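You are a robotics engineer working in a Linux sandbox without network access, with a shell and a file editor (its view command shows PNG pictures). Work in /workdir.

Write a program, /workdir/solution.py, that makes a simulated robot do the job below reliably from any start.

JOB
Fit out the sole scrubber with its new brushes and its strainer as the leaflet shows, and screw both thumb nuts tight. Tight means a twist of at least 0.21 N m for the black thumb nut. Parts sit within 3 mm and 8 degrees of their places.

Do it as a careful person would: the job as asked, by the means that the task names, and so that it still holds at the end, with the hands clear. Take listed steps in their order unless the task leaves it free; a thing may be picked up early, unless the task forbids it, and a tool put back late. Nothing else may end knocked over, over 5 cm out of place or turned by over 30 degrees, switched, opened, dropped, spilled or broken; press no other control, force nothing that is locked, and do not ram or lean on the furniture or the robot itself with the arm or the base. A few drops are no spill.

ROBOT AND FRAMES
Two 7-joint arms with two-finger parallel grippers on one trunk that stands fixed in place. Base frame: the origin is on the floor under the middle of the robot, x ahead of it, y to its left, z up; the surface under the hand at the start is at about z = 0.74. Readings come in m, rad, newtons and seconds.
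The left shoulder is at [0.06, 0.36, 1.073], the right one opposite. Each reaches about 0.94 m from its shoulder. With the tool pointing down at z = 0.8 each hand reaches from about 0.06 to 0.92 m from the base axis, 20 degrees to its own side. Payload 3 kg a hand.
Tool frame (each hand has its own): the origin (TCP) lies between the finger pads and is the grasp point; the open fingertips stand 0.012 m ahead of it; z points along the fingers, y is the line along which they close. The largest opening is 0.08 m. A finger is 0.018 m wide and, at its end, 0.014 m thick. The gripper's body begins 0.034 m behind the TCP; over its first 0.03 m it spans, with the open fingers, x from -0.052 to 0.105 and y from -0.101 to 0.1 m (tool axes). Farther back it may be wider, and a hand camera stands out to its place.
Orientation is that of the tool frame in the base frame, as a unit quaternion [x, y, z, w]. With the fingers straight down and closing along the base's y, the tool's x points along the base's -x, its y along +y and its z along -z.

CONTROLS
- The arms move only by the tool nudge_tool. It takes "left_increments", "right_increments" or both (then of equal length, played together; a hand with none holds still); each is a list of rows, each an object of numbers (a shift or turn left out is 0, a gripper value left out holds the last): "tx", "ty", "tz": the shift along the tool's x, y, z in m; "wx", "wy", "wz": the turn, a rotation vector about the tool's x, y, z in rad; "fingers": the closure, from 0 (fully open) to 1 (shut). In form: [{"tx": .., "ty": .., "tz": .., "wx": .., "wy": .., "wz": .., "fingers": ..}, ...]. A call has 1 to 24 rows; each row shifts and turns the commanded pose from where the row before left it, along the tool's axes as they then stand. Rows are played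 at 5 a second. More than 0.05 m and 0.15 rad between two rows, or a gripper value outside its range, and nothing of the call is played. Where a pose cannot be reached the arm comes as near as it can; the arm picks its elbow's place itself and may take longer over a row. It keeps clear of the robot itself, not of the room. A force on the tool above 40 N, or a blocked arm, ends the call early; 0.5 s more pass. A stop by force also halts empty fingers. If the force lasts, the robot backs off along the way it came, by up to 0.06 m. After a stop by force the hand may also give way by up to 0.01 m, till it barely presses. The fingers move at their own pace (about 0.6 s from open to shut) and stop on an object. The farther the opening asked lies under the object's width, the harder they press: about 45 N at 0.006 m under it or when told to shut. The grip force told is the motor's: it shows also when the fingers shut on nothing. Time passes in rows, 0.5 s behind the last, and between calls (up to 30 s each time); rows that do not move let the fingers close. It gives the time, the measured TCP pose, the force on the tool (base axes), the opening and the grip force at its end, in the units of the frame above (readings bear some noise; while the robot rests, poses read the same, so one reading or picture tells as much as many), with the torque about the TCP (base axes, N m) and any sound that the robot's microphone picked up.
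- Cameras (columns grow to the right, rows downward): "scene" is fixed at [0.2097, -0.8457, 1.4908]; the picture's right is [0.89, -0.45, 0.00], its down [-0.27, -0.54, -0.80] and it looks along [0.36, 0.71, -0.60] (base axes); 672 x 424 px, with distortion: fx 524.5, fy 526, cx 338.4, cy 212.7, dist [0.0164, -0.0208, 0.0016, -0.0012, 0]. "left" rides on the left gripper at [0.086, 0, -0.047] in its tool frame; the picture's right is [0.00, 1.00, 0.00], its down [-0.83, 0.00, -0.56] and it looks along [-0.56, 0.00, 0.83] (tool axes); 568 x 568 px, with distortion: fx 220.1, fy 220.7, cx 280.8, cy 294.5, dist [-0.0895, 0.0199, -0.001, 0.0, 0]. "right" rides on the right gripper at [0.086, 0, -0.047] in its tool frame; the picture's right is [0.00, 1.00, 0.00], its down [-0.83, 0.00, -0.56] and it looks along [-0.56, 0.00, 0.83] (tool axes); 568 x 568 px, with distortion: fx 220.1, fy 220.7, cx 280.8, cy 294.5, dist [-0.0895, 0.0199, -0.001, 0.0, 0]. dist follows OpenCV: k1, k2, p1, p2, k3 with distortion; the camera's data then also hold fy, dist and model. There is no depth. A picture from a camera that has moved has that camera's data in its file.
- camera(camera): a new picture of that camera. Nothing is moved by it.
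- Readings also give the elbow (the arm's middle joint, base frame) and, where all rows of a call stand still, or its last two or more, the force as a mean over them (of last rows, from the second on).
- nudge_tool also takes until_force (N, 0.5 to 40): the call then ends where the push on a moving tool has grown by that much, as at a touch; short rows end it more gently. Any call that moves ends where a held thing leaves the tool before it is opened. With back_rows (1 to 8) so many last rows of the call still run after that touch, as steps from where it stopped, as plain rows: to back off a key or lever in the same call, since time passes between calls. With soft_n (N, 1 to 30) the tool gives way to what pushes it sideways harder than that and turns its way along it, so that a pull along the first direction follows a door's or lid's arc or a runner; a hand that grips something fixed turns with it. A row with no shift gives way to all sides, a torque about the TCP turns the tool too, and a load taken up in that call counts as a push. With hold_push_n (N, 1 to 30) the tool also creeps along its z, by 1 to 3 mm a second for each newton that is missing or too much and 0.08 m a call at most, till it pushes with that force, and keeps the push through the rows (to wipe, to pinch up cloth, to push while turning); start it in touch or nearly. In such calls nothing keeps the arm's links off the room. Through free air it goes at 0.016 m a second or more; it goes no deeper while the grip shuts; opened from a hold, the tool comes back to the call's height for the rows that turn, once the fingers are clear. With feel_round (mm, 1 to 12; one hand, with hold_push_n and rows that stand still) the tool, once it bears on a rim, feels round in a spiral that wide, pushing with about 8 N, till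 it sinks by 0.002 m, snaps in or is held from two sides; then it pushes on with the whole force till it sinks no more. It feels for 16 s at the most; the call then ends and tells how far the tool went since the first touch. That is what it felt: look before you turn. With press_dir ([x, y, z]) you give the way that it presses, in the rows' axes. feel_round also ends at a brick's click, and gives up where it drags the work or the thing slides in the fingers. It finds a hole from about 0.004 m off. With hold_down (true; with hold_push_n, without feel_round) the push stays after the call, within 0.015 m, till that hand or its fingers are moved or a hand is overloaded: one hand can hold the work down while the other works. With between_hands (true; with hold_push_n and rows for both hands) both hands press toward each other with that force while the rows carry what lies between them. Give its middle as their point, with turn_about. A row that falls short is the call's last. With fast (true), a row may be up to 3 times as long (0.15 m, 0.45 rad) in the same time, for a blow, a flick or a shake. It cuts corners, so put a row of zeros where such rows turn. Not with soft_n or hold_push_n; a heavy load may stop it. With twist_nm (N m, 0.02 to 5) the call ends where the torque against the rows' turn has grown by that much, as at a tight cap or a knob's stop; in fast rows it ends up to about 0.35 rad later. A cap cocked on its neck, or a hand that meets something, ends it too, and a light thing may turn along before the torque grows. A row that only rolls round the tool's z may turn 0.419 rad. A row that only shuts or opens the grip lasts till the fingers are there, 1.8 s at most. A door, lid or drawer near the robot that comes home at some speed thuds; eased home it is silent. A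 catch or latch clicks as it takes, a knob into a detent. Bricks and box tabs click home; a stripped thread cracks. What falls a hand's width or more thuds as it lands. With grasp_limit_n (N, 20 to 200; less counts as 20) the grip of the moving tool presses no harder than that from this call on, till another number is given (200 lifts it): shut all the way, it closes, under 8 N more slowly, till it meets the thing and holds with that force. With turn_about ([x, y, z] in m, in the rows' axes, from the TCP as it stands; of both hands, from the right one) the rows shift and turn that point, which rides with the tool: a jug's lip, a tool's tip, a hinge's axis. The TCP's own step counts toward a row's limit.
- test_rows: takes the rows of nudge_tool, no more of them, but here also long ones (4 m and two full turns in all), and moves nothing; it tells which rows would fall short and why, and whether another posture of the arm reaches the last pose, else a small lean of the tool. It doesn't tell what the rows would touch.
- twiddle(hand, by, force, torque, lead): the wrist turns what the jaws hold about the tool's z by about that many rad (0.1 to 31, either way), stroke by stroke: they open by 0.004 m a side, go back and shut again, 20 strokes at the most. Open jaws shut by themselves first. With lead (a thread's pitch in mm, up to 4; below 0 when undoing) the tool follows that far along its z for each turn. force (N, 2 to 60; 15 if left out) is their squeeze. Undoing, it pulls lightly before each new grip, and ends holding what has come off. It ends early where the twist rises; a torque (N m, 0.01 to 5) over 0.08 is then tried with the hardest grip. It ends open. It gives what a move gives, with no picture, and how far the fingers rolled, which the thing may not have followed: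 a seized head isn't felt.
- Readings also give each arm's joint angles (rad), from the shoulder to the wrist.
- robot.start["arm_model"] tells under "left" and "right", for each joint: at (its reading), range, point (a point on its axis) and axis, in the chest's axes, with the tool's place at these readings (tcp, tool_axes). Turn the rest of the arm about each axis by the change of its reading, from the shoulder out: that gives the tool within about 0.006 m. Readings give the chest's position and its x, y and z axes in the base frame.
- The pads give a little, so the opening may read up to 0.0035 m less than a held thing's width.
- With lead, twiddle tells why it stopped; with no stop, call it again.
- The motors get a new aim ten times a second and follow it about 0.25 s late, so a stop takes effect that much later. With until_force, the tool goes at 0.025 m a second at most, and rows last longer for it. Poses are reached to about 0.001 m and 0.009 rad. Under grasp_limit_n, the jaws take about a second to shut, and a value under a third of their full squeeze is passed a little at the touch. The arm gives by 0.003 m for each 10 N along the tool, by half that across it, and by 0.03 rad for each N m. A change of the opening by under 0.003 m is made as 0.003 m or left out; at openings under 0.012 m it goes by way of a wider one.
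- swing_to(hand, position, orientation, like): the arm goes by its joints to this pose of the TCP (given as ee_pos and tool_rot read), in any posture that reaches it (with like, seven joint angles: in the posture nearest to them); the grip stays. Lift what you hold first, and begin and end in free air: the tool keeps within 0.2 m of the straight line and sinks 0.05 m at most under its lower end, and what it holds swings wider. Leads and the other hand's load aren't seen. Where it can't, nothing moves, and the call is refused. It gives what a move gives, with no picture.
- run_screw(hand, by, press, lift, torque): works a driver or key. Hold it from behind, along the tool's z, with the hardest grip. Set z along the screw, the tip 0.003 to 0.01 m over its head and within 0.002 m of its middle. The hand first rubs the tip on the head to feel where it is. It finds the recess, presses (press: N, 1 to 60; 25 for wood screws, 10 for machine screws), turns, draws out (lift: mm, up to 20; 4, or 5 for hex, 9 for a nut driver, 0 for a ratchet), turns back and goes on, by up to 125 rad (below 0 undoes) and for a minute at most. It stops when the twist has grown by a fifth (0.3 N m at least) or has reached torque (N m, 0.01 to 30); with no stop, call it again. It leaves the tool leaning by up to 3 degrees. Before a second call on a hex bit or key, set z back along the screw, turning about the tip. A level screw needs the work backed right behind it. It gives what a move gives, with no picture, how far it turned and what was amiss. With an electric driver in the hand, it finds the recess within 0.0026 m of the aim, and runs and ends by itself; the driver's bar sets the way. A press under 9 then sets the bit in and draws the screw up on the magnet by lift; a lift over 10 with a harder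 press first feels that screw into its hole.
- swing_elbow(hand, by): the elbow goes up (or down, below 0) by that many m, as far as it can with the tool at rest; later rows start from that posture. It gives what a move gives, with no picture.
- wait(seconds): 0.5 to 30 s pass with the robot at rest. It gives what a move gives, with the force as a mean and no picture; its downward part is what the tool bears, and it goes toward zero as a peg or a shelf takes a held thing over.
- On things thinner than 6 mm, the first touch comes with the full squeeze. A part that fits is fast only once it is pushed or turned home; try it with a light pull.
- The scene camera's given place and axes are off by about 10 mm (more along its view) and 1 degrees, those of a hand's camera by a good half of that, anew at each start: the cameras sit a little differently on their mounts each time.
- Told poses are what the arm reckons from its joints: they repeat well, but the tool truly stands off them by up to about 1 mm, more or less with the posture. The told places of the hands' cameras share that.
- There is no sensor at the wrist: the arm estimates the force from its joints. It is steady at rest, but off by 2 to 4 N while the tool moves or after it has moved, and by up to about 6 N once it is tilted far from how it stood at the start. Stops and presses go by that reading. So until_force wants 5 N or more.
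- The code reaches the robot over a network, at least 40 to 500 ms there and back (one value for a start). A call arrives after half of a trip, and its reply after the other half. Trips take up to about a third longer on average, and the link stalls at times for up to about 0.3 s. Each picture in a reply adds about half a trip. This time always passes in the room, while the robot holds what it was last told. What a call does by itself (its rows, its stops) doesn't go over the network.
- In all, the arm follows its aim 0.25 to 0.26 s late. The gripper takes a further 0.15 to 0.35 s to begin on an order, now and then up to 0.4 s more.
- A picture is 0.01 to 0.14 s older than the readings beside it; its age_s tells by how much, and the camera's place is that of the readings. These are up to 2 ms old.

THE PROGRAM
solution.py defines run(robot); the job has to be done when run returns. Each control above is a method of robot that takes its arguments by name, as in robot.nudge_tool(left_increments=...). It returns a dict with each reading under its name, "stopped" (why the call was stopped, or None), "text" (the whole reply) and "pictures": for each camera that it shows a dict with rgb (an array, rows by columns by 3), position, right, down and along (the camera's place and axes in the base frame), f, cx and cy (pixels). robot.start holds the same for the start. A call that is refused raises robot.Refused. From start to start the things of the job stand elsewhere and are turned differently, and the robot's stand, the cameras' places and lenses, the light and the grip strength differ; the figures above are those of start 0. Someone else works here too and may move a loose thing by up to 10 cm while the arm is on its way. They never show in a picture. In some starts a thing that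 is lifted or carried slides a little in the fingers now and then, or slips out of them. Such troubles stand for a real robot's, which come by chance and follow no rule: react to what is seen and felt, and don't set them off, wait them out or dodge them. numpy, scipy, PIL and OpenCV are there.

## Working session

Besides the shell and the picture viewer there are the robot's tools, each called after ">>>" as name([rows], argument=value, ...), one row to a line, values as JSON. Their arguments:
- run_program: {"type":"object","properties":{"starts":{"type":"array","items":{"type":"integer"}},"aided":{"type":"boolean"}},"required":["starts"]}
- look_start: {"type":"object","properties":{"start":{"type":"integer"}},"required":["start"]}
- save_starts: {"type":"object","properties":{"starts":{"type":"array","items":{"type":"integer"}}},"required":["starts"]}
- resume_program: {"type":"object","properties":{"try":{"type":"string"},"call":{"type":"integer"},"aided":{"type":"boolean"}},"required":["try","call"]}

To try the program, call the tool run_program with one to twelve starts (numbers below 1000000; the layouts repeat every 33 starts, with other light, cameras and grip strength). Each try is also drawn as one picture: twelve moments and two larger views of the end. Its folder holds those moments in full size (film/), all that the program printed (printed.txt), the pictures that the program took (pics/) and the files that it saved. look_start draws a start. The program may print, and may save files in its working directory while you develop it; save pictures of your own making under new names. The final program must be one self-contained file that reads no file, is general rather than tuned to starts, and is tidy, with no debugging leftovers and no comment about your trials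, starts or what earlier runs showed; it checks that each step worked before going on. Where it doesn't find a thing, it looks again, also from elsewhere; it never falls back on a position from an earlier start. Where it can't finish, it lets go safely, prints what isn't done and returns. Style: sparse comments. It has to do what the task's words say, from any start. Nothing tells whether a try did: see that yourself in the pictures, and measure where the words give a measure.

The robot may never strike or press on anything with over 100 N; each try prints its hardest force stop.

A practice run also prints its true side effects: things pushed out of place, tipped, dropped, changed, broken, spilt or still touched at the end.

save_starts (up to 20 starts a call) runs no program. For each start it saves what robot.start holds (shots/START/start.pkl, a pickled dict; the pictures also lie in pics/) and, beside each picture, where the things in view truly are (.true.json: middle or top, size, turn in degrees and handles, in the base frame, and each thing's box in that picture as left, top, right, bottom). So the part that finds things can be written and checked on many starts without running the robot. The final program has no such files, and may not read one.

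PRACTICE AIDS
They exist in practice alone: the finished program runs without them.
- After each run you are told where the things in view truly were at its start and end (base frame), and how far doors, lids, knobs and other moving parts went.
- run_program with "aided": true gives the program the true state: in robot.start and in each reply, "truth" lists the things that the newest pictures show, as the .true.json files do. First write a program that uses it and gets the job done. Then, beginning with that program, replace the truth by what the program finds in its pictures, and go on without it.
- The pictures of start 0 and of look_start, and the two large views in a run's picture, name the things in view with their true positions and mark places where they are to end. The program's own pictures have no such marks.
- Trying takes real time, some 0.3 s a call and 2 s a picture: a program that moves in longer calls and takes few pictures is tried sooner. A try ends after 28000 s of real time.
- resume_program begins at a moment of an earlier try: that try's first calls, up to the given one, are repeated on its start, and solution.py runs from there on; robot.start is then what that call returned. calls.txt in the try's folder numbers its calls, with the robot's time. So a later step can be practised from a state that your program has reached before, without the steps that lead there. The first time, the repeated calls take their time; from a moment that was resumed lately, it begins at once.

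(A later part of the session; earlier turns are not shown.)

```bash
cd /workdir && cat src/d_job.py
```

```text
# ---------------------------------------------------------------- the job

Place = namedtuple("Place", "kind x y z")
Plan = namedtuple("Plan", "cost arm part pick put place laid", defaults=(None, None))
CALIBRATION_POSES = ((-0.04, 0.05, 0.0, -0.3), (0.03, 0.07, 0.9, 0.15), (0.03, 0.05, 0.0, 0.4),
                     (0.0, 0.02, -1.3, 0.1), (-0.03, 0.03, -2.6, 0.0))
SURVEY_SPOTS = ((0.45, 0.13), (0.62, 0.13), (0.78, 0.15), (0.78, 0.43), (0.62, 0.45), (0.45, 0.43))
PECKS = 1.2 * MM * np.array(sorted(product(range(-3, 4), (-1, 0, 1), [0]), key=lambda p: p[0] ** 2 + 2 * p[1] ** 2))
THREAD_LENGTH, THREAD_TURN, PITCH = 0.007, 39.0, 1.25
TIGHT = 0.3
TRIES = 8


def steps():
    """The leaflet's steps, each a list of places on the body."""
    yield [Place(STRAINER, *DRAIN, -POCKET_DEPTH)]
    yield [Place(STRIP, *slot, -POCKET_DEPTH) for slot in SLOTS]
    z = 0.0
    for kind in STACK:
        yield [Place(kind, *spindle, z) for spindle in SPINDLES]
        z += kind.height


def part_at(place, body):
    return Part(place.kind, Frame(*body.to_world(place[1:]), body.yaw))


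def release_opening(kind):
    return kind.width + (0.006 if kind is STRIP else 0.012)


def depths(place):
    """Heights over the seat: where the part can first touch, under which it is in, and where it is let go."""
    if place.z < 0:
        return -place.z, 0.005, -0.002
    tip = SPINDLE_HEIGHT - place.z
    if place.kind is NUT:
        return tip, THREAD_LENGTH + 0.0033, THREAD_LENGTH - 0.004
    return tip, SHAFT_HEIGHT - 0.008 - place.z, max(tip - 0.029 - place.kind.grip_height, 0)


class Job:
    def __init__(self, robot):
        self.robot = robot
        self.arms = [Arm(robot, name) for name in ("left", "right")]
        self.leaflet, self.loose, self.fitted, self.upset = None, [], [], set()

    @property
    def open_places(self):
        return [place for places in steps() for place in places if place not in self.fitted]

    # ------------------------------------------------------------ getting about

    @staticmethod
    def deck(arm):
        return Solid(0, -BODY_HEIGHT, 0, BODY_HALF, arm.body)

    def obstacles(self, arm, but=None):
        """All that stands on the table but one loose part, or but the spindle of one place."""
        spindles = [s for s in SPINDLES if not isinstance(but, Place) or s != but[1:3]]
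        things = [self.deck(arm), foot(arm.body)]
        things += [Solid(0.006, 0, SPINDLE_HEIGHT, frame=Frame(*arm.body.to_world([*s, 0]), 0)) for s in spindles]
        things += [part_at(p, arm.body).hull for p in self.fitted if p.z < 0 or p[1:3] in spindles]
        things += [part.hull for part in self.loose if part is not but]
        return things + [self.leaflet] * (self.leaflet is not None)

    def route(self, arm, goal):
        """Waypoints up, across and down to the goal."""
        tall = [thing for thing in self.obstacles(arm) if thing.highest > arm.table + 0.1]
        for extra in (0.0, 0.03, 0.06, 0.09):
            ends = [at_height(pose, max(pose[2], arm.table + TRAVEL_HEIGHT + extra)) for pose in (arm.pose, goal)]
            path = np.array([within_reach(arm, pose) for pose in np.linspace(*ends, 25)])
            if (clearances(arm, path, OPEN, tall).min() > 0.02
                    and (self.leaflet is None or self.leaflet.distance(path[:, :3]).min() > 0.1)):
                break
        return [*(ends if np.allclose(path, np.linspace(*ends, 25)) else path[::6]), goal]

    def unwind(self, arm):
#D        log('  unwind', arm.read('joint angles'))
        arm.move(*self.route(arm, arm.home))
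        arm.swing_home()

    def travel(self, arm, goal, opening=None):
        """Returns why the arm stopped early, or None."""
        stopped = arm.move(*self.route(arm, goal), opening=opening)
        if stopped == FELL_SHORT:
#D            log('  SHORT', arm.pose, goal, [l for l in arm.reply['text'].splitlines() if 'short' in l])
            self.unwind(arm)
            stopped = arm.move(*self.route(arm, goal), opening=opening)
#D        if stopped: log('  TRAVEL', stopped, arm.pose, goal)
        return stopped

    def park(self, arm):
        pose = np.array([0.48, arm.side * 0.62, TABLE_Z + 0.3, 0, 0, 0])
        if np.abs(arm.pose - pose).max() > 0.03:
            self.travel(arm, pose)

    def use(self, arm):
        self.park(self.arms[self.arms[0] is arm])
        if abs(arm.read("joint angles")[2]) > 1.0:
            self.unwind(arm)

    # ------------------------------------------------------------ looking round

    def find_body(self):
        body = rough_body([View(self.robot.start["pictures"][arm.name], arm.mount) for arm in self.arms])
        for arm in self.arms:
            arm.body = body or Frame(0, 0, TABLE_Z + BODY_HEIGHT, 0)
        for arm, x in product(self.arms, (0.5, 0.65)):
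            if body is None:
                self.use(arm)
                self.travel(arm, np.array([x, arm.side * 0.1, TABLE_Z + 0.34, 0, 0, 0]))
                body = rough_body([arm.look()])
        if body is None:
            raise Trouble("the scrubber's body is not to be seen")
        for arm in self.arms:
            arm.body = body

    def calibrate(self, arm):
        """Find the camera's mount and the body from views of the deck and one light touch on it."""
        self.use(arm)
        views = []
        for height in (0.195, 0.24):
            for x, y, yaw, tilt in CALIBRATION_POSES:
                pose = np.r_[arm.body.to_world([x, arm.side * y, height]), arm.side * yaw, tilt, 0]
                self.travel(arm, within_reach(arm, pose), OPEN)
                views.append(arm.look())
            _, body, good = calibrate(views, arm.body)
            if good:
                break
        else:
            raise Trouble(f"the {arm.name} camera does not make out the deck's edges")
        pose = np.r_[body.to_world([-0.045, arm.side * 0.07, 0.024]), 0, 0, 0]
        self.travel(arm, pose, opening=0.02)
        touched = arm.move(raised(pose, -0.024), step=0.002, until_force=5)
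        arm.rest()
        deck_z = arm.measured()[2] - 0.012 if touched else None
        arm.mount, arm.body, _ = calibrate(views, body, deck_z)
#D        log('cal', arm.name, arm.mount * 1000, arm.body.origin, round(arm.body.yaw, 4), bool(touched))

    def survey(self, shift=0.0):
        """Find the loose parts afresh, and the leaflet if it is not yet known."""
        views = []
        for arm in sorted(self.arms, key=lambda arm: abs(arm.pose[1])):
            self.use(arm)
            for x, y in SURVEY_SPOTS:
                pose = np.array([x - abs(shift), arm.side * (y + shift), arm.table + 0.25, 8 * shift, 0, 0])
                self.travel(arm, within_reach(arm, pose), OPEN)
                views.append(arm.look())
#D                note('sv', views[-1])
        self.leaflet = self.leaflet or find_leaflet(views, arm.body)
        if self.leaflet is None:
            raise Trouble("the leaflet's stand is not to be seen")
        kinds = [place.kind for place in self.open_places]
        self.loose = find_parts(views, kinds, self.upset, self.deck(arm), self.leaflet)
#D        log('survey', len(self.loose), 'of', len(kinds), *[(p.kind.name, int(np.degrees(np.arccos(p.frame.lie[2, 2])))) for p in self.loose if not p.upright]); note('survey', job=self)

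    # ------------------------------------------------------------ planning

    def pick_options(self, arm, part, grasps):
        poses = grip_poses(part, grasps)
        return poses, pose_costs(arm, poses, part.width + 0.012, self.obstacles(arm, part), part.hull)

    def put_options(self, arm, place, grasps):
        poses = raised(grip_poses(part_at(place, arm.body), grasps), depths(place)[2])
        return poses, pose_costs(arm, poses, release_opening(place.kind), self.obstacles(arm, place))

    def direct_plan(self, part, place):
        """The best way to bring an upright part to its place in one grip."""
        grasps, plans = grasps_for(part.kind, [0.0] if part.kind is NUT else TILTS), []
        for arm in self.arms:
            picks, pick_costs = self.pick_options(arm, part, grasps)
            puts, put_costs = self.put_options(arm, place, grasps)
            costs = pick_costs.min(1) + put_costs.min(1) + (0 if part.upright else np.inf)
            k = costs.argmin()
            plans.append(Plan(costs[k], arm, part, picks[k, pick_costs[k].argmin()], puts[k, put_costs[k].argmin()],
                              place))
        return min(plans, key=lambda plan: plan.cost)

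    def staging_plan(self, part, place):
        """The best way to lay a part down, as upright as may be, where it can then be taken well."""
        options = []
        for arm in self.arms:
            picks, costs = self.pick_options(arm, part, grasps_for(part.kind, TILTS))
            for pick, cost in zip(picks[np.isfinite(costs)], costs[np.isfinite(costs)]):
                extra, put = setting_down(part, pick)
                options.append(Plan(cost + extra, arm, part, pick, put))
        if not options:
            return None
        plan = min(options, key=lambda plan: plan.cost)
        arm, obstacles = plan.arm, self.obstacles(plan.arm, part)
        spots = np.array(list(product(np.arange(0.38, 0.77, 0.03), np.arange(-0.54, 0.55, 0.03), [arm.table])))
        room = np.min([obstacle.distance(spots) for obstacle in obstacles], 0) - part.kind.radius
        way = np.linalg.norm(spots - part.middle, axis=1)
        for spot in spots[np.argsort(way - 20 * np.minimum(room, 0.06))][:80]:
            puts = np.c_[spot + turn(2, YAWS) @ plan.put[:3], YAWS, np.tile(plan.put[4:], (len(YAWS), 1))]
            costs = pose_costs(arm, puts, part.width + 0.012, obstacles) - 8 * plan.put[4] ** 2
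            laid = resting(part.kind, spot, YAWS[costs.argmin()])
            if costs.min() < 10 and self.direct_plan(laid, place).cost < 20:
                return plan._replace(put=puts[costs.argmin()], laid=laid)
        return None

    def choose(self, places):
        parts = [part for part in self.loose if part.kind is places[0].kind]
        if not parts:
            raise Mishap("none is to be seen")
        plans = {(part, place): self.direct_plan(part, place) for part in parts for place in places}
        count = min(len(parts), len(places))
        pairings = [[plans[pair] for pair in zip(some, others)]
                    for some in permutations(parts, count) for others in combinations(places, count)]
        pairing = min(pairings, key=lambda pairing: sum(min(plan.cost, 100) for plan in pairing))
        plan = min(pairing, key=lambda plan: plan.cost)
        if plan.cost > 20:
            staged = [staged for staged in (self.staging_plan(part, plan.place) for part in parts) if staged]
            plan = min([plan, *staged], key=lambda plan: plan.cost + 15 * (plan.place is None))
        if np.isinf(plan.cost):
            raise Mishap("the hands cannot get at it")
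        return plan

    # ------------------------------------------------------------ handling

    def take(self, plan):
        """Look at the part closely and grip it. Returns where its origin then is in the tool's frame."""
        arm, part, opening = plan.arm, plan.part, plan.part.width + 0.012
        self.use(arm)
        if self.travel(arm, raised(plan.pick, LOOK_HEIGHT), OPEN):
            raise Mishap("the hand did not get there")
        view = arm.look()
        score, seen = locate(part, [view], [self.deck(arm)], 0.008)
#D        note('pick', view, part=seen); log(' look %.2f' % score, (seen.frame.origin - part.frame.origin)[:2] * 1000, 'q', arm.read('joint angles').round(1), 'w %.0f' % wrist_error(arm))
        if score < 0.2:
            raise Mishap("it is no longer where it was")
        pose = np.r_[seen.frame.to_world(part.frame.to_local(plan.pick[:3])), plan.pick[3:]]
        pose[3] += seen.frame.yaw - part.frame.yaw
        arm.move(raised(pose, LOOK_HEIGHT - 0.01), opening=opening)
        if arm.move(pose, step=0.005, until_force=8) and arm.pose[2] > pose[2] + 0.002:
#D            log(' DESCENT', (arm.pose - pose) * 1000, arm.read('contact_force')); note('blocked', arm.look())
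            raise Mishap("something is in the hand's way")
        arm.fingers(0)
#D        note('grip', arm.look(), part=seen, gap=arm.gap, pose=arm.measured()); log(' gap %.1f' % ((arm.gap - part.width) * 1000), (arm.measured() - pose)[:3] * 1000, arm.read('grasp_force'))
        if abs(arm.gap - part.width) > 0.003:
            arm.fingers(opening)
            raise Mishap("the fingers did not close on it")
        grip = arm.measured()
        return (seen.frame.origin - grip[:3]) @ tool_axes(grip) * [1, 0, 1]

    def carry(self, arm, goal):
        stopped = arm.move(raised(arm.pose, 0.03), step=0.015) or self.travel(arm, goal)
        if not arm.holding:
#D            note('lost', arm.look())
            raise Mishap("it slipped from the fingers")
        if stopped:
            raise Mishap("the hand did not get there")

    def lay_down(self, arm, pose):
        if np.linalg.norm(arm.pose[:3] - pose[:3]) > 0.04:
            self.travel(arm, raised(pose, 0.04))
        if arm.holding:
            arm.move(pose, step=0.004, until_force=6)
#D            log(' laid', (arm.measured() - pose) * 1000); note('laid', arm.look())
            arm.fingers(arm.gap + 0.012)

    def insert(self, arm, place, seated):
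        """Lower the part into its place; where it meets a rim, try a little to the side."""
        first, inside, last = depths(place)
        arm.move(raised(seated, first + 0.015))
        height = seated[2] + first + 0.006
        for peck in PECKS:
            aim = seated + np.r_[turn(2, seated[3]) @ peck, 0, 0, 0]
            arm.settle(at_height(aim, height))
            stopped = arm.move(raised(aim, last), step=0.004, until_force=8)
            arm.rest()
#D            log(' in', (peck[:2] * 1000).round(1), bool(stopped), (arm.measured() - seated)[:3] * 1000, round(inside * 1000), arm.read('contact_force'))
#D            if not peck.any(): note('in', arm.look())
            if not arm.holding:
                raise Mishap("it slipped from the fingers")
            if arm.measured()[2] < seated[2] + inside:
                return
            height = arm.pose[2] + 0.004
            arm.move(at_height(arm.pose, height), step=0.01)
        raise Mishap("it does not go into its place")

    def twiddle(self, arm, by):
        """Returns how far the fingers rolled and whether the twist asked for was reached."""
        arm.reply = self.robot.twiddle(hand=arm.name, by=by, force=30, torque=TIGHT * (1 if by > 0 else 3),
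                                       lead=np.sign(by) * PITCH)
        arm.pose = arm.measured()
#D        log(' twiddle', arm.reply['stopped'], arm.reply['fingers rolled'], arm.pose[:3], arm.gap)
        return arm.reply["fingers rolled"], "torque" in (arm.reply["stopped"] or "")

    def screw(self, arm):
        """Run the nut down till it is tight twice over; one that binds early or never is taken off again."""
        rolled, tight = 0.0, 0
        for _ in range(8):
            more, reached = self.twiddle(arm, 20)
            rolled, tight = rolled + more, tight + 1 if reached else 0
            if tight == 2 or rolled > 2 * THREAD_TURN:
                break
        if tight == 2 and rolled > 0.8 * THREAD_TURN:
            return
        for _ in range(4):
            if not arm.holding:
                self.twiddle(arm, -20)
        raise Mishap("it does not run down its thread")

    def is_seated(self, arm, place, view):
        """Whether the part shows at its seat, and better there than anywhere above it."""
        seat = part_at(place, refit_body(view, arm.body))
        screens = [self.deck(arm)] * (place.z < 0)
        score, *others = (search(Part(seat.kind, seat.frame.moved(z * UP)), [view], screens, 0.002, 0.0007)[0]
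                          for z in (0, *np.arange(0.009, depths(place)[0] + 0.003, 0.004)))
#D        note('done', view, place=place, body=arm.body); log(' seated %.2f %.2f' % (score, max(others)))
        return score > max(0.18, *others)

    def put(self, plan, held):
        arm, place = plan.arm, plan.place
        over = within_reach(arm, at_height(plan.put, arm.table + TRAVEL_HEIGHT))
        self.carry(arm, over)
        view = arm.look()
        body = refit_body(view, arm.body)
#D        note('over', view, gap=arm.gap, body=body); log(' body', (body.origin - arm.body.origin)[:2] * 1000, round(body.yaw - arm.body.yaw, 4), 'q', arm.read('joint angles').round(1), 'w %.0f' % wrist_error(arm))
        seated = plan.put + [0, 0, 0, body.yaw - arm.body.yaw, 0, 0]
        seated[:3] = body.to_world(place[1:]) - tool_axes(seated) @ held
        self.insert(arm, place, seated)
        if place.kind is NUT:
            self.screw(arm)
        arm.fingers(release_opening(place.kind))
        arm.move(at_height(arm.pose, over[2] - 0.03))
        for yaw in (over[3], 0.0, -1.2 * arm.side):
            self.travel(arm, within_reach(arm, np.r_[over[:3], yaw, over[4:] * (yaw == over[3])]), OPEN)
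            if self.is_seated(arm, place, arm.look()):
                return
#D        log(' NOT SEATED'); return
        raise Trouble(f"a {place.kind.name} is not down in its place")

    def carry_out(self, plan):
        arm = plan.arm
        try:
            held = self.take(plan)
            if plan.place:
                self.put(plan, held)
                self.fitted.append(plan.place)
            else:
                self.carry(arm, raised(plan.put, 0.04))
                self.lay_down(arm, plan.put)
                self.loose.append(plan.laid)
            self.loose.remove(plan.part)
        finally:
            if arm.holding:
                self.lay_down(arm, plan.pick)
            if arm.pose[2] < arm.table + LOOK_HEIGHT:
                arm.move(raised(arm.pose, LOOK_HEIGHT))

    def fit(self, places):
        kind, why = places[0].kind, "it could not be set upright"
        for attempt in range(TRIES + len(places)):
            try:
                plan = self.choose([place for place in places if place not in self.fitted])
#D                log(kind.name, plan.arm.name, '%.1f' % plan.cost, plan.pick, plan.put, 'Place' if plan.place else 'STAGE')
                self.carry_out(plan)
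                if all(place in self.fitted for place in places):
                    return
                if not plan.part.upright:
                    self.survey()
            except Mishap as mishap:
#D                log(' MISHAP', mishap)
#D                if 'cannot get' in str(mishap) and 'cannot get' in str(why): break
                why = mishap
                self.upset.add(kind)
                self.survey(0.03 * (attempt % 3 - 1))
        raise Trouble(f"a {kind.name} could not be fitted: {why}")

    def work(self):
        self.find_body()
        for arm in self.arms:
            self.calibrate(arm)
        self.survey()
        for places in steps():
            self.fit(places)


def run(robot):
#D    robot = Spy(robot)
    job = Job(robot)
    try:
        job.work()
    except Trouble as trouble:
        print(f"Stopped: {trouble}. Not fitted:", ", ".join(place.kind.name for place in job.open_places))
#D    except Exception:
#D        import traceback; print(traceback.format_exc()[-600:])
    for arm in job.arms:
        job.park(arm)
#D    robot.finish()
```

```bash
cd /workdir && cat sim.py && cat dev.py && cat src/dbg.py && cat ev.py && cat t9.py && cat t10.py && cat build.py mkexp.py; nproc
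```

```text
# dry-run the planner on surveyed layouts
from dev import *
import types,time
def mkjob(s,loose,leaf,bodies):
    J=S.Job(types.SimpleNamespace(start=pickle.load(open(f'shots/{s%33}/start.pkl','rb'))))
    for a,b in zip(J.arms,bodies): a.body=b
    J.loose=loose; J.leaflet=leaf; return J
def dry(J,s,verbose=False):
    out=[];t0=time.time();tmax=0
    for places in S.steps():
        n=0
        while places:
            t=time.time()
            try: p=J.choose(places)
            except S.Mishap: p=None
            tmax=max(tmax,time.time()-t); n+=1
            if p is None or n>6:
                q=[q for q in J.loose if q.kind is places[0].kind]; out.append('FAIL %s %s'%(places[0].kind.name,[x.frame.origin[:2] for x in q]))
                if q: J.loose.remove(q[0])
                J.fitted.append(places.pop()); continue
            st=p.place is None
            if verbose or st or p.cost>(18 if p.part.kind is S.STRIP else 12): out.append('%s%s %s c%.0f y%.0f t%.0f r%.0f'%('STAGE '*st,p.part.kind.name,p.arm.name[0],p.cost,*np.degrees(p.pick[3:6]))+(' %s %s'%(p.pick[:3],p.put) if verbose else ''))
            if st: J.loose.remove(p.part); J.loose.append(p.laid)
            else: places.remove(p.place); J.loose.remove(p.part); J.fitted.append(p.place)
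    print(s,'t%.0f/%.0f'%(time.time()-t0,tmax),('\n  ' if verbose else '; ').join(out))
if __name__=='__main__':
  for s in map(int,sys.argv[1:]):
    D=data(f'runs/008_start{s}'); V=[v for n in('left','right') for v in D[n]['survey']]
    B=[S.Frame(*D[n]['body']) for n in('left','right')]; L=S.find_leaflet(V,B[1])
    dry(mkjob(s,S.find_parts(V,S.KIT,(),S.Solid(0,-0.05,0,S.BODY_HALF,B[1]),L),L,B),s,s==3)
import sys,pickle,glob,json,importlib.util,numpy as np,cv2
from mont import mont
def lib(*names):
    from build import build; src=build(True)
    open('/tmp/sol.py','w').write(src)
    spec=importlib.util.spec_from_file_location('sol','/tmp/sol.py'); m=importlib.util.module_from_spec(spec); spec.loader.exec_module(m); return m
S=lib()
def mk(d):
    v=S.View.__new__(S.View); v.hand_open=True; v.__dict__.update(d); v.rgb=v.rgb.astype(np.float32); return v
def data(run):
    D=pickle.load(open(run+'/data.pkl','rb'))
    for n in('left','right'):
        for k in('cal','survey'): D[n][k]=[mk(d) for d in D[n][k]]
    return D
def bgr(v): return v.rgb[:,:,::-1].astype(np.uint8).copy()
def truth(s):
    T={}
    for c in('scene','left','right'):
        for t in json.load(open(f'/workdir/shots/{s%33}/pics/000_{c}.true.json'))['things']: T[(t['name'],*t['centre'])]=t
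    return list(T.values())
def ortho(v,c,z,half=0.04,res=0.0005):
    g=np.arange(-half,half,res); X,Y=np.meshgrid(c[0]-g,c[1]-g,indexing='ij')
    return S.sample(v.rgb,v.project(np.stack([X,Y,np.full_like(X,z)],-1)))
NM={'splash disc':S.DISC,'black brush ring':S.BLACK_RING,'blue brush ring':S.BLUE_RING,'white brush ring':S.WHITE_RING,'orange spacer':S.SPACER,'clamp flange':S.FLANGE,'red strip brush':S.STRIP,'drain strainer':S.STRAINER}
np.set_printoptions(precision=3,suppress=True,linewidth=200)
import os
KINDS={k.name:k for k in S.KIT}
def unplain(x):
    if isinstance(x,tuple) and x and x[0]=='Frame': return S.Frame(*x[1:])
    if isinstance(x,tuple) and x and x[0]=='Part': return S.Part(KINDS[x[1]],unplain(x[2]))
    if isinstance(x,tuple) and x and x[0]=='Place': return S.Place(KINDS[x[1]],*x[2:])
    return x
class N(dict):
    def __getattr__(s,k):
        if k=='v':
            if '_v' not in s: s['_v']=mk(dict(s['view'],rgb=cv2.imread(s['file'])[:,:,::-1]))
            return s['_v']
        return unplain(s[k])
def notes(run):
    run=run if run.startswith('runs') else 'runs/'+run
    calls=[int(l.split()[0]) for l in open(run+'/calls.txt') if l.strip().endswith('camera')]
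    pics=sorted((f for f in glob.glob(run+'/pics/*.png') if not os.path.basename(f).startswith('000')),key=lambda f:int(os.path.basename(f).split('_')[0]))
    out=[]
    for n in pickle.load(open(run+'/notes.pkl','rb')):
        n=N(n); n['run']=run
        if 'pic' in n: n['file']=pics[calls.index(int(n['pic'].split('_')[0]))]
        out.append(n)
    return out
def crop(v,point,half=70,k=4,pts=None,text=None):
    c=v.project(point)
    M=np.array([[k,0,k*(half-c[0])],[0,k,k*(half-c[1])]]); im=cv2.warpAffine(bgr(v),M,(int(2*half*k),int(2*half*k)),flags=cv2.INTER_CUBIC)
    if pts is not None:
        for u in v.project(pts): cv2.circle(im,tuple(np.round(M@np.r_[u,1]).astype(int).tolist()),1,(0,255,0),-1)
    if text: cv2.putText(im,text,(4,16),0,0.5,(0,255,255),1)
    return im
def outline(v,p):
    sh=~S.hidden(p.kind.points,p.frame.to_local(v.at),p.kind.solids,0.03,12)
    return p.frame.to_world(p.kind.points[sh])

import pickle
DEBUG = {}
NOTES = []
np.set_printoptions(precision=3, suppress=True, linewidth=200)
LOG = []
def log(*a):
    LOG.append('%d ' % DEBUG.get('calls', 0) + ' '.join(str(np.round(x, 3 if np.abs(x).max() < 4 and len(x) != 2 else 1).tolist()) if isinstance(x, np.ndarray) else str(x) for x in a))
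    if len(LOG) % 10 == 0: open('log.txt', 'w').write('\n'.join(LOG) + '\n')
def plain(x):
    if isinstance(x, Frame): return ('Frame', *x.origin, x.yaw) + (() if x.lie is UPRIGHT else (x.lie,))
    if isinstance(x, Part): return ('Part', x.kind.name, plain(x.frame))
    if isinstance(x, Place): return ('Place', x.kind.name, *x[1:])
    if isinstance(x, Job): return dict(loose=[plain(p) for p in x.loose], leaflet=plain(x.leaflet.frame), bodies=[plain(a.body) for a in x.arms], mounts=[a.mount for a in x.arms])
    return x
def note(label, view=None, **info):
    d = dict(label=label, call=DEBUG.get('calls'), **{k: plain(v) for k, v in info.items()})
    if view is not None:
        d['view'] = {k: v for k, v in view.__dict__.items() if k not in ('rgb', 'edges', 'red_edges')}; d['pic'] = DEBUG['pic']; d['truth'] = DEBUG.get('truth')
    NOTES.append(d)
class Spy:
    def __init__(self, robot):
        self.r, self.start, self.Refused = robot, robot.start, robot.Refused; DEBUG['calls'] = 0
    def __getattr__(self, name):
        def call(**k):
            rep = getattr(self.r, name)(**k); DEBUG['calls'] += 1
            if name == 'camera': DEBUG['pic'] = '%03d_%s' % (DEBUG['calls'], k['camera']); DEBUG['truth'] = rep.get('truth')
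            for line in rep['text'].splitlines():
                if any(w in line.lower() for w in ('sound', 'heard', 'thud', 'click', 'microphone')): log('  SOUND', line[:200])
            if rep.get('stopped') and 'changed by as much' not in rep['stopped'] and name != 'twiddle': log('  STOP', rep['stopped'])
            return rep
        return call
    def finish(self):
        open('log.txt', 'w').write('\n'.join(LOG) + '\n'); pickle.dump(NOTES, open('notes.pkl', 'wb'))
def wrist_error(arm):
    m = arm.robot.start['arm_model'][arm.name]; q = arm.read('joint angles'); p = np.array(m['point'][5], float)
    for k in range(4, -1, -1):
        p = Rotation.from_rotvec(np.array(m['axis'][k]) * (q[k] - m['at'][k])).apply(p - m['point'][k]) + m['point'][k]
    return 1000 * np.linalg.norm(p + arm.robot.start['chest position'] - wrist(arm, arm.measured())[0])
KIT = [place.kind for places in steps() for place in places]
import sys,re,glob
# print only the unusual lines of the logs
for run in sorted(sum([glob.glob(f'runs/{a}*') for a in sys.argv[1:]],[])):
    print('==',run, open(run+'/printed.txt').read().strip()[-500:]); head=None
    for l in open(run+'/log.txt'):
        l=l.rstrip(); w=l.split()
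        if re.match(r'\d+ [a-z]',l) and w[1] not in('cal','survey'):
            head=l
            if 'no plan' in l or l.endswith('Part'): print(l); head=None
            continue
        odd=False
        if w[1]=='look': odd=float(w[2])<0.25
        elif w[1]=='gap': odd=abs(float(w[2]))>2
        elif w[1]=='in': odd='(0, 0)' not in l
        elif w[1]=='body': odd=abs(float(w[-1]))>2
        elif w[1] in('seated','cal','twiddle','SOUND'): odd=w[1]=='twiddle' and 'None' not in l
        elif w[1]=='survey': odd=int(w[0])>80 or w[2]!=w[4]
        else: odd=True
        if odd:
            if head: print(head); head=None
            print('   ',l[:170])
from dev import *
import types,time
LAY=pickle.load(open('lay.pkl','rb'))
def setup(s):
    R=types.SimpleNamespace(start=pickle.load(open(f'shots/{s}/start.pkl','rb')))
    arms=[S.Arm(R,n) for n in('left','right')]
    body=S.Frame(*LAY[s][0],0)
    for a in arms:a.body=body
    parts=[S.Part(NM[t['name']],S.Frame(*t['centre'][:2],0.74,np.radians(t['yaw']-90))) for t in truth(s)]
    fix=[S.Leaflet(S.Frame(*(LAY[s][1]+np.array([0.008,0,0,0])))),S.Solid(0,-0.05,0,S.BODY_HALF,body),S.Solid(0,-0.05,-0.042,S.BODY_HALF+[0,0.02],body)]+[S.Solid(0.006,0,0.128,(0,0),S.Frame(*body.to_world([*p,0]),0)) for p in S.SPINDLES]
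    return arms,body,parts,fix
if __name__=='__main__':
  for s in range(33):
    arms,body,parts,fix=setup(s)
    for p in parts:
        obs=fix+[q.hull for q in parts if q is not p]; G=S.grasps_for(p.kind); P=S.grip_poses(p,G); best=[]
        for a in arms:
            c=S.pose_costs(a,P,p.kind.width+0.012,obs); i=c.argmin()
            best.append((c.min(),a.name,P.reshape(-1,6)[i],S.DEBUG['room'][i].min(),S.stretch(a,P.reshape(-1,6)[i]),G[i//P.shape[1]][0]))
        b=min(best,key=lambda b:b[0])
        if b[0]>4.5: print(s,p.kind.name,p.frame.origin[:2],'%.1f %s yaw %.0f tilt %.0f room %.1f span %.3f off %.3f'%(b[0],b[1],*np.degrees(b[2][3:5]),b[3]*1000,b[4],b[5]), '' if p.kind.round else round(np.degrees(p.frame.yaw)))
from t9 import *
from itertools import product
ST=float(sys.argv[1])
cases=[(6,.823,-.158),(7,.893,.23),(9,.924,-.41),(10,.827,-.029),(12,.918,-.228),(16,.914,.305),(19,.753,-.001),(20,.847,.032),(20,.817,-.108),(21,.807,.02),(21,.809,.132),(21,.904,-.287),(24,.815,.073),(28,.913,.35),(31,.834,-.029),(32,.75,.222)]
for s,x,y in cases:
    arms,body,parts,fix=setup(s)
    p=min(parts,key=lambda p:np.hypot(*(p.frame.origin[:2]-[x,y])))
    obs=fix+[q.hull for q in parts if q is not p]; names=['leaf','deck','foot','spL','spR']+[q.kind.name for q in parts if q is not p]+['table']
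    k=p.kind
    yaws=np.radians(np.arange(-230,231,5)) if k.round else S.wrap(p.frame.yaw,np.pi)+np.pi*np.arange(-1,2)
    G=np.array(list(product([0] if k.round else np.linspace(-.04,.04,17),yaws,np.radians(np.arange(-30,51,2.5)))))
    P=np.c_[p.frame.origin[0]+G[:,0]*np.cos(G[:,1]),p.frame.origin[1]+G[:,0]*np.sin(G[:,1]),0.74+k.grip_height+0.012*(np.cos(G[:,2])-1)+0.009*abs(np.sin(G[:,2])),G[:,1:],0*G[:,0]]
    o=''
    for a in arms:
        r=a.side*(P[:,3]-a.bearing(P)); Q=P[(S.stretch(a,P)<ST)&(r>-3.45)&(r<1.9)]
        if not len(Q): continue
        R=S.clearances(a,Q,k.width+0.01,obs); i=R.min(1).argmax(); j=np.argsort(R[i])[:2]
        o+=' | %s yaw %.0f tilt %.0f span %.3f %s %.0f %s %.0f'%(a.name,*np.degrees(Q[i,3:5]),S.stretch(a,Q[i]),names[j[0]],R[i,j[0]]*1000,names[j[1]],R[i,j[1]]*1000)
    print(s,k.name,body.to_local(p.frame.origin)[:2],o)
import sys,glob,re
def build(debug):
    src=''.join(open(f).read() for f in sorted(glob.glob('/workdir/src/[a-z]_*.py')))
    if debug: return re.sub(r'(?m)^#D','',src)+open('/workdir/src/dbg.py').read()
    return re.sub(r'(?m)^#D.*\n','',src)
if __name__=='__main__':
    s=build('final' not in sys.argv); compile(s,'solution.py','exec'); open('/workdir/solution.py','w').write(s); print(len(s.splitlines()),'lines')
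import sys
from build import build
s=build(True)+open(sys.argv[1]).read(); compile(s,'x','exec'); open('/workdir/solution.py','w').write(s)
2
```

```bash
cd /workdir && sed -i 's/poses = raised(grip_poses(part_at(place, arm.body), grasps), depths(place)\[2\])/poses = raised(grip_poses(part_at(place, arm.body), grasps), max(depths(place)[2], 0))/' src/d_job.py && ls runs | tr '\n' ' ' && time python sim.py 0 10 20 26 31
```

```text
003_start0 004_start1 005_start1 006_start1 007_start0 007_start20 007_start26 007_start9 008_start0 008_start10 008_start12 008_start15 008_start20 008_start26 008_start27 008_start29 008_start3 008_start31 009_start23 010_start0 010_start15 010_start29 010_start3 011_start0 011_start1 011_start15 011_start2 011_start29 011_start4 012_start1 013_start15 014_start15 015_start15 0 t5/1 strainer l c12 y-70 t-20 r0
10 t5/1 spacer r c20 y200 t40 r0
20 t5/1 FAIL blue ring [array([0.847, 0.033])]
26 t5/1 
31 t4/1 spacer r c14 y200 t40 r0
real	1m12.861s
user	1m12.767s
sys	0m0.316s
```

```bash
cd /workdir && python build.py
```

```text
1235 lines
```

>>> run_program(starts=[1,2,3,10], aided=true)

```text
start 1: the program ran to its end; ended at 405 s after 222 calls; force stops 0; side effects: none; picture: runs/016_start1/film.png
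truly, at the start (base frame, m): splash disc middle [0.684, 0.032, 0.747], turned 176.0 degrees; black brush ring middle [0.473, 0.153, 0.75], turned 92.0 degrees; orange spacer middle [0.785, -0.076, 0.747], turned 8.0 degrees; blue brush ring middle [0.512, 0.029, 0.75], turned -40.0 degrees; orange spacer middle [0.631, 0.284, 0.747], turned -126.0 degrees; white brush ring middle [0.658, 0.133, 0.75], turned 54.0 degrees; clamp flange middle [0.773, 0.328, 0.746], turned 12.0 degrees; red strip brush middle [0.792, 0.03, 0.757], turned -165.0 degrees; splash disc middle [0.467, -0.078, 0.747], turned 175.0 degrees; black brush ring middle [0.44, -0.474, 0.75], turned 145.0 degrees; orange spacer middle [0.743, -0.169, 0.747], turned -65.0 degrees; blue brush ring middle [0.594, -0.399, 0.75], turned 143.0 degrees; orange spacer middle [0.806, -0.184, 0.747], turned -96.0 degrees; white brush ring middle [0.665, -0.538, 0.75], turned -52.0 degrees; clamp flange middle [0.772, -0.464, 0.746], turned 1.0 degrees; red strip brush middle [0.703, -0.377, 0.757], turned 125.0 degrees
truly, at the end (base frame, m): splash disc middle [0.661, 0.028, 0.747], turned -173.0 degrees; black brush ring middle [0.473, 0.153, 0.75], turned 92.0 degrees; orange spacer middle [0.785, -0.076, 0.747], turned 8.0 degrees; blue brush ring middle [0.512, 0.029, 0.75], turned -40.0 degrees; orange spacer middle [0.631, 0.284, 0.747], turned -126.0 degrees; white brush ring middle [0.655, 0.142, 0.75], turned 48.0 degrees; clamp flange middle [0.773, 0.328, 0.746], turned 12.0 degrees; red strip brush middle [0.669, 0.074, 0.755], turned 73.0 degrees; splash disc middle [0.467, -0.078, 0.747], turned 175.0 degrees; black brush ring middle [0.44, -0.474, 0.75], turned 145.0 degrees; orange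 spacer middle [0.743, -0.169, 0.747], turned -65.0 degrees; blue brush ring middle [0.594, -0.399, 0.75], turned 143.0 degrees; orange spacer middle [0.806, -0.184, 0.747], turned -96.0 degrees; white brush ring middle [0.665, -0.538, 0.75], turned -52.0 degrees; clamp flange middle [0.772, -0.464, 0.746], turned 1.0 degrees; red strip brush middle [0.636, -0.175, 0.796], turned 89.0 degrees
Stopped: a red strip brush could not be fitted: the hands cannot get at it. Not fitted: red strip brush, splash disc, splash disc, black ring, black ring, spacer, spacer, blue ring, blue ring, spacer, spacer, white ring, white ring, clamp flange, clamp flange, thumb nut, thumb nut

start 2: the program ran to its end; ended at 373 s after 249 calls; force stops 0; side effects: none; picture: runs/016_start2/film.png
truly, at the start (base frame, m): splash disc middle [0.558, 0.09, 0.747], turned 126.0 degrees; black brush ring middle [0.716, 0.31, 0.75], turned -178.0 degrees; orange spacer middle [0.442, 0.092, 0.747], turned -83.0 degrees; blue brush ring middle [0.554, 0.351, 0.75], turned 99.0 degrees; orange spacer middle [0.384, 0.198, 0.747], turned 51.0 degrees; white brush ring middle [0.749, 0.217, 0.75], turned -3.0 degrees; clamp flange middle [0.795, 0.111, 0.746], turned 54.0 degrees; red strip brush middle [0.761, -0.021, 0.757], turned -37.0 degrees; splash disc middle [0.403, -0.162, 0.747], turned 39.0 degrees; black brush ring middle [0.79, -0.409, 0.75], turned -105.0 degrees; orange spacer middle [0.652, -0.365, 0.747], turned 95.0 degrees; blue brush ring middle [0.489, -0.517, 0.75], turned 79.0 degrees; orange spacer middle [0.776, -0.159, 0.747], turned -179.0 degrees; white brush ring middle [0.806, -0.5, 0.75], turned 110.0 degrees; clamp flange middle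 [0.565, -0.385, 0.746], turned -63.0 degrees; red strip brush middle [0.776, -0.307, 0.757], turned 152.0 degrees
truly, at the end (base frame, m): splash disc middle [0.635, -0.232, 0.797], turned 113.0 degrees; black brush ring middle [0.716, 0.31, 0.75], turned -178.0 degrees; blue brush ring middle [0.554, 0.351, 0.75], turned 99.0 degrees; white brush ring middle [0.749, 0.217, 0.75], turned -3.0 degrees; clamp flange middle [0.795, 0.111, 0.746], turned 54.0 degrees; red strip brush middle [0.635, -0.125, 0.796], turned -90.0 degrees; splash disc middle [0.635, -0.068, 0.797], turned 46.0 degrees; black brush ring middle [0.635, -0.231, 0.814], turned -94.0 degrees; orange spacer middle [0.652, -0.365, 0.747], turned 95.0 degrees; blue brush ring middle [0.489, -0.517, 0.75], turned 79.0 degrees; orange spacer middle [0.776, -0.159, 0.747], turned -179.0 degrees; white brush ring middle [0.806, -0.5, 0.75], turned 110.0 degrees; clamp flange middle [0.565, -0.385, 0.746], turned -63.0 degrees; red strip brush middle [0.634, -0.175, 0.796], turned 90.0 degrees; drain strainer middle [0.557, -0.149, 0.794], turned 178.0 degrees; black thumb nut middle [0.492, 0.016, 0.75], turned -169.0 degrees
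olution.py", line 1181, in work
    self.fit(places)
    ~~~~~~~~^^^^^^^^
  File "solution.py", line 1162, in fit
    self.carry_out(plan)
    ~~~~~~~~~~~~~~^^^^^^
  File "solution.py", line 1143, in carry_out
    self.put(plan, held)
    ~~~~~~~~^^^^^^^^^^^^
  File "solution.py", line 1133, in put
    if self.is_seated(arm, place, arm.look()):
       ~~~~~~~~~~~~~~^^^^^^^^^^^^^^^^^^^^^^^^
  File "solution.py", line 1111, in is_seated
    screens = [self.deck(arm)] * (place.z < 0)
              ~~~~~~~~~~~~~~~~~^~~~~~~~~~~~~~~
TypeError: can't multiply sequence by non-int of type 'numpy.bool'

start 3: the program ran to its end; ended at 360 s after 227 calls; force stops 0; side effects: none; picture: runs/016_start3/film.png
truly, at the start (base frame, m): splash disc middle [0.518, 0.319, 0.747], turned 60.0 degrees; black brush ring middle [0.847, 0.494, 0.75], turned 100.0 degrees; orange spacer middle [0.68, 0.289, 0.747], turned 70.0 degrees; blue brush ring middle [0.841, 0.401, 0.75], turned -7.0 degrees; orange spacer middle [0.733, 0.404, 0.747], turned 48.0 degrees; white brush ring middle [0.636, 0.394, 0.75], turned -60.0 degrees; clamp flange middle [0.682, 0.509, 0.746], turned -174.0 degrees; red strip brush middle [0.787, 0.176, 0.757], turned -123.0 degrees; splash disc middle [0.757, 0.05, 0.747], turned 56.0 degrees; black brush ring middle [0.464, 0.031, 0.75], turned -131.0 degrees; orange spacer middle [0.646, -0.373, 0.747], turned 94.0 degrees; blue brush ring middle [0.511, -0.279, 0.75], turned 126.0 degrees; orange spacer middle [0.754, -0.033, 0.747], turned -177.0 degrees; white brush ring middle [0.744, -0.288, 0.75], turned -34.0 degrees; clamp flange middle [0.673, -0.163, 0.746], turned -45.0 degrees; red strip brush middle [0.788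, -0.2, 0.757], turned -77.0 degrees
truly, at the end (base frame, m): splash disc middle [0.635, 0.182, 0.797], turned 80.0 degrees; black brush ring middle [0.847, 0.494, 0.75], turned 100.0 degrees; orange spacer middle [0.68, 0.289, 0.747], turned 70.0 degrees; blue brush ring middle [0.841, 0.401, 0.75], turned -7.0 degrees; orange spacer middle [0.733, 0.404, 0.747], turned 48.0 degrees; white brush ring middle [0.636, 0.394, 0.75], turned -60.0 degrees; clamp flange middle [0.682, 0.509, 0.746], turned -174.0 degrees; red strip brush middle [0.635, 0.125, 0.796], turned -89.0 degrees; splash disc middle [0.635, 0.018, 0.797], turned 27.0 degrees; black brush ring middle [0.635, 0.018, 0.814], turned -131.0 degrees; orange spacer middle [0.646, -0.373, 0.747], turned 94.0 degrees; blue brush ring middle [0.511, -0.279, 0.75], turned 126.0 degrees; orange spacer middle [0.754, -0.033, 0.747], turned -177.0 degrees; white brush ring middle [0.744, -0.288, 0.75], turned -34.0 degrees; clamp flange middle [0.673, -0.163, 0.746], turned -45.0 degrees; red strip brush middle [0.636, 0.075, 0.796], turned -90.0 degrees
olution.py", line 1181, in work
    self.fit(places)
    ~~~~~~~~^^^^^^^^
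  File "solution.py", line 1162, in fit
    self.carry_out(plan)
    ~~~~~~~~~~~~~~^^^^^^
  File "solution.py", line 1143, in carry_out
    self.put(plan, held)
    ~~~~~~~~^^^^^^^^^^^^
  File "solution.py", line 1133, in put
    if self.is_seated(arm, place, arm.look()):
       ~~~~~~~~~~~~~~^^^^^^^^^^^^^^^^^^^^^^^^
  File "solution.py", line 1111, in is_seated
    screens = [self.deck(arm)] * (place.z < 0)
              ~~~~~~~~~~~~~~~~~^~~~~~~~~~~~~~~
TypeError: can't multiply sequence by non-int of type 'numpy.bool'

start 10: the program ran to its end; ended at 461 s after 290 calls; force stops 0; side effects: none; picture: runs/016_start10/film.png
truly, at the start (base frame, m): splash disc middle [0.637, 0.367, 0.747], turned 160.0 degrees; black brush ring middle [0.544, 0.356, 0.75], turned -10.0 degrees; orange spacer middle [0.551, 0.235, 0.747], turned 141.0 degrees; blue brush ring middle [0.647, 0.263, 0.75], turned 148.0 degrees; orange spacer middle [0.756, 0.13, 0.747], turned 100.0 degrees; white brush ring middle [0.455, 0.206, 0.75], turned 69.0 degrees; clamp flange middle [0.882, 0.341, 0.746], turned 64.0 degrees; red strip brush middle [0.767, 0.221, 0.757], turned 129.0 degrees; splash disc middle [0.456, -0.077, 0.747], turned -118.0 degrees; black brush ring middle [0.462, 0.069, 0.75], turned -155.0 degrees; orange spacer middle [0.827, -0.029, 0.747], turned -38.0 degrees; blue brush ring middle [0.672, -0.161, 0.75], turned 64.0 degrees; orange spacer middle [0.837, -0.37, 0.747], turned 113.0 degrees; white brush ring middle [0.668, -0.442, 0.75], turned 91.0 degrees; clamp flange middle [0.8, -0.088, 0.746], turned -113.0 degrees; red strip brush middle [0.777, -0.301, 0.757], turned 66.0 degrees
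truly, at the end (base frame, m): splash disc middle [0.635, 0.132, 0.797], turned 154.0 degrees; black brush ring middle [0.635, -0.032, 0.814], turned -20.0 degrees; orange spacer middle [0.551, 0.235, 0.747], turned 141.0 degrees; blue brush ring middle [0.647, 0.263, 0.75], turned 148.0 degrees; orange spacer middle [0.756, 0.13, 0.747], turned 100.0 degrees; white brush ring middle [0.455, 0.206, 0.75], turned 69.0 degrees; clamp flange middle [0.882, 0.341, 0.746], turned 64.0 degrees; red strip brush middle [0.634, 0.076, 0.796], turned -90.0 degrees; splash disc middle [0.635, -0.032, 0.797], turned -129.0 degrees; black brush ring middle [0.462, 0.069, 0.75], turned -155.0 degrees; orange spacer middle [0.827, -0.029, 0.747], turned -38.0 degrees; blue brush ring middle [0.672, -0.161, 0.75], turned 64.0 degrees; orange spacer middle [0.837, -0.37, 0.747], turned 113.0 degrees; white brush ring middle [0.668, -0.442, 0.75], turned 91.0 degrees; clamp flange middle [0.8, -0.088, 0.746], turned -113.0 degrees; red strip brush middle [0.636, 0.025, 0.796], turned 90.0 degrees
olution.py", line 1181, in work
    self.fit(places)
    ~~~~~~~~^^^^^^^^
  File "solution.py", line 1162, in fit
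    self.carry_out(plan)
    ~~~~~~~~~~~~~~^^^^^^
  File "solution.py", line 1143, in carry_out
    self.put(plan, held)
    ~~~~~~~~^^^^^^^^^^^^
  File "solution.py", line 1133, in put
    if self.is_seated(arm, place, arm.look()):
       ~~~~~~~~~~~~~~^^^^^^^^^^^^^^^^^^^^^^^^
  File "solution.py", line 1111, in is_seated
    screens = [self.deck(arm)] * (place.z < 0)
              ~~~~~~~~~~~~~~~~~^~~~~~~~~~~~~~~
TypeError: can't multiply sequence by non-int of type 'numpy.bool'
```

```bash
cd /workdir && sed -i 's/screens = \[self.deck(arm)\] \* (place.z < 0)/screens = [self.deck(arm)] if place.z < 0 else []/' src/d_job.py && cut -c1-220 runs/016_start1/log.txt; cut -c1-200 runs/016_start10/log.txt
```

```text
20 cal left [-1.3, -2.3, 6.6, 2.2, -1.0, 1.0] [0.614, -0.148, 0.79] 0.0003 True
41 cal right [-0.6, 1.6, 1.2, -5.1, -1.1, -1.4] [0.616, -0.15, 0.791] 0.0002 True
78 survey 19 of 19
78 strainer right 7.3 [0.487, -0.232, 0.766, 0.0, -0.349, 0.0] [0.558, -0.15, 0.806, 0.175, -0.349, 0.0] Place
82  look 0.43 [0.1, 0.3] q [-1.9, -0.2, 2.2, 2.8, -0.1, -0.1, 0.5] w 138
87  gap -0.3 [-0.0, 0.3, -0.375] 22.6
91  body [-0.7, 0.2] 0.0001 q [-1.2, 0.2, 1.6, 2.4, -0.5, 0.4, 0.6] w 16
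95  in [0.0, 0.0] True [0.311, -0.171, -0.036] 5 [2.7, 2.4, 0.2]
102  seated 0.42 0.27
102 red strip brush right 2.5 [0.733, -0.357, 0.772, 0.619, 0.175, 0.0] [0.672, -0.175, 0.812, 0.0, 0.175, 0.0] Place
102   unwind [-0.927, -0.051, 1.333, 2.461, -0.089, 0.353, 0.316]
107  look 0.66 [-0.4, 0.3] q [-0.0, 0.7, 0.1, 1.6, -0.1, 1.0, -0.5] w 1
112  gap -0.8 [-0.235, -1.833, -0.301] 22.8
116  body [0.0, -0.0] -0.0001 q [0.2, 0.5, 0.1, 1.6, 0.0, 1.2, 0.3] w 2
121  in [0.0, 0.0] False [0.115, 0.224, -1.323] 5 [0.2, 0.8, 0.7]
128  seated 0.56 0.61
131  seated 0.53 0.67
134  seated 0.46 0.36
134 red strip brush left 9.1 [0.783, 0.064, 0.773, -1.318, -0.349, 0.0] [0.598, -0.123, 0.813, 0.0, -0.349, 0.0] Place
138  look 0.52 [-0.4, 0.8] q [0.1, 0.9, 0.3, 1.3, 0.0, 0.8, -1.0] w 19
143  gap -1.1 [0.241, 0.742, -0.275] 23.3
145   STOP stopped in row 6 (left hand): the held thing left the tool; the commanded pose is now the measured one
145   TRAVEL stopped in row 6 (left hand): the held thing left the tool; the commanded pose is now the measured one [0.782, 0.065, 0.958, -1.324, -0.347, 0.003] [0.598, -0.123, 0.98, 0.0, -0.349, 0.0]
147  MISHAP it slipped from the fingers
184 survey 17 of 17 ('red strip brush', 97)
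184  MISHAP the hands cannot get at it
221 survey 17 of 17 ('red strip brush', 97)
221  MISHAP the hands cannot get at it
20 cal left [0.9, -1.3, 4.2, -10.3, 7.1, -4.9] [0.614, 0.049, 0.791] 0.006 True
40 cal right [1.5, 0.9, 0.8, 3.8, 14.0, -1.6] [0.615, 0.05, 0.79] 0.0017 True
77 survey 19 of 19
77 strainer right 7.4 [0.55, -0.155, 0.767, 0.349, -0.349, 0.0] [0.557, 0.05, 0.806, 0.175, -0.349, 0.0] Place
81  look 0.43 [-0.8, 0.5] q [0.0, 0.3, 0.3, 2.5, -0.7, 0.1, 0.6] w 8
86  gap -0.3 [1.6, -0.2, -0.463] 39.6
90  body [-0.2, 0.7] 0.0006 q [0.1, 0.3, 0.7, 2.0, -0.7, 0.6, 1.0] w 13
97  in [0.0, 0.0] True [-0.192, 0.373, 3.798] 5 [0.7, -0.1, -0.7]
104  seated 0.46 0.39
104 red strip brush left 2.2 [0.794, 0.243, 0.773, 0.691, 0.175, 0.0] [0.67, 0.075, 0.812, 0.006, 0.175, 0.0] Place
108  look 0.71 [-0.5, 0.3] q [-0.0, 0.9, 0.3, 1.1, -0.1, 1.2, 0.9] w 9
110  DESCENT [-0.3, -1.4, 15.4, -2.0, -2.3, -0.4] [0.6, -1.4, 0.3]
113  MISHAP something is in the hand's way
150 survey 18 of 18
150 red strip brush right 2.3 [0.81, -0.316, 0.772, -0.425, 0.087, 0.0] [0.671, 0.025, 0.811, 0.002, 0.087, 0.0] Place
153  look 0.69 [0.3, 0.7] q [-0.3, 1.0, 0.5, 1.1, -0.4, 1.2, 0.7] w 18
158  gap -1.2 [-1.004, 0.246, -0.549] 39.5
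162  body [0.2, -0.0] 0.0002 q [0.1, 0.8, 0.7, 1.3, -0.4, 1.3, 0.8] w 21
170  in [0.0, 0.0] True [0.1, -0.0, 4.3] 5 [1.0, 0.3, 0.2]
177  seated 0.58 0.68
180  seated 0.57 0.68
183  seated 0.53 0.37
183 red strip brush left 9.6 [0.781, 0.26, 0.773, -2.451, 0.175, 0.0] [0.67, 0.075, 0.812, 0.006, 0.175, 0.0] Place
188  look 0.48 [-0.2, -0.7] q [-0.2, 0.8, 0.4, 1.5, -0.6, 0.8, -2.0] w 17
193  gap -1.4 [-1.361, -0.597, 0.009] 38.8
198  body [0.3, -0.2] -0.0004 q [0.3, 0.6, 0.2, 1.5, -0.0, 1.3, 0.5] w 7
205  in [0.0, 0.0] False [1.229, 0.605, -1.032] 5 [3.5, 0.5, 1.5]
212  seated 0.60 0.62
215  seated 0.55 0.72
218  seated 0.44 0.31
218 splash disc left 0.0 [0.636, 0.365, 0.757, 0.0, 0.0, 0.0] [0.634, 0.132, 0.89, -0.175, 0.0, 0.0] Place
221  look 0.58 [1.1, 0.7] q [-0.1, 0.4, 0.1, 2.1, -0.1, 0.6, 0.0] w 4
226  gap 0.4 [-0.4, -0.4, -0.811] 38.8
230  body [0.3, 0.3] -0.0006 q [0.1, 0.3, 0.3, 1.9, -0.1, 0.9, 0.3] w 6
234  in [0.0, 0.0] False [0.5, 0.1, 81.9] 106 [-2.7, -0.9, -1.8]
241  seated 0.46 0.31
241 splash disc right 0.1 [0.456, -0.077, 0.757, 0.175, 0.0, 0.0] [0.635, -0.032, 0.889, 0.175, 0.0, 0.0] Place
245  look 0.67 [-0.7, 0.5] q [-1.3, -0.6, 2.0, 2.4, 0.9, 0.7, -0.2] w 52
250  gap 0.4 [0.1, 0.3, -0.411] 39.3
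254  body [-0.0, -0.2] -0.0001 q [-1.8, -0.7, 2.1, 1.7, 0.7, 1.2, -0.1] w 36
258  in [0.0, 0.0] False [-0.0, 0.1, 82.0] 106 [1.1, 1.5, 0.6]
265  seated 0.52 0.34
265 black ring left 0.0 [0.543, 0.355, 0.754, 0.0, 0.0, 0.0] [0.635, -0.032, 0.89, -0.175, 0.0, 0.0] Place
269  look 0.33 [-0.4, 0.7] q [-0.1, 0.2, 0.1, 2.5, -0.0, 0.5, 0.0] w 3
274  gap -0.6 [-0.0, 0.6, -0.811] 38.5
278  body [-0.8, -0.5] -0.0004 q [0.3, 0.6, 0.4, 1.5, -0.2, 1.1, 0.5] w 11
282  in [0.0, 0.0] False [0.1, 0.5, 70.5] 92 [-0.1, -0.8, -1.0]
```

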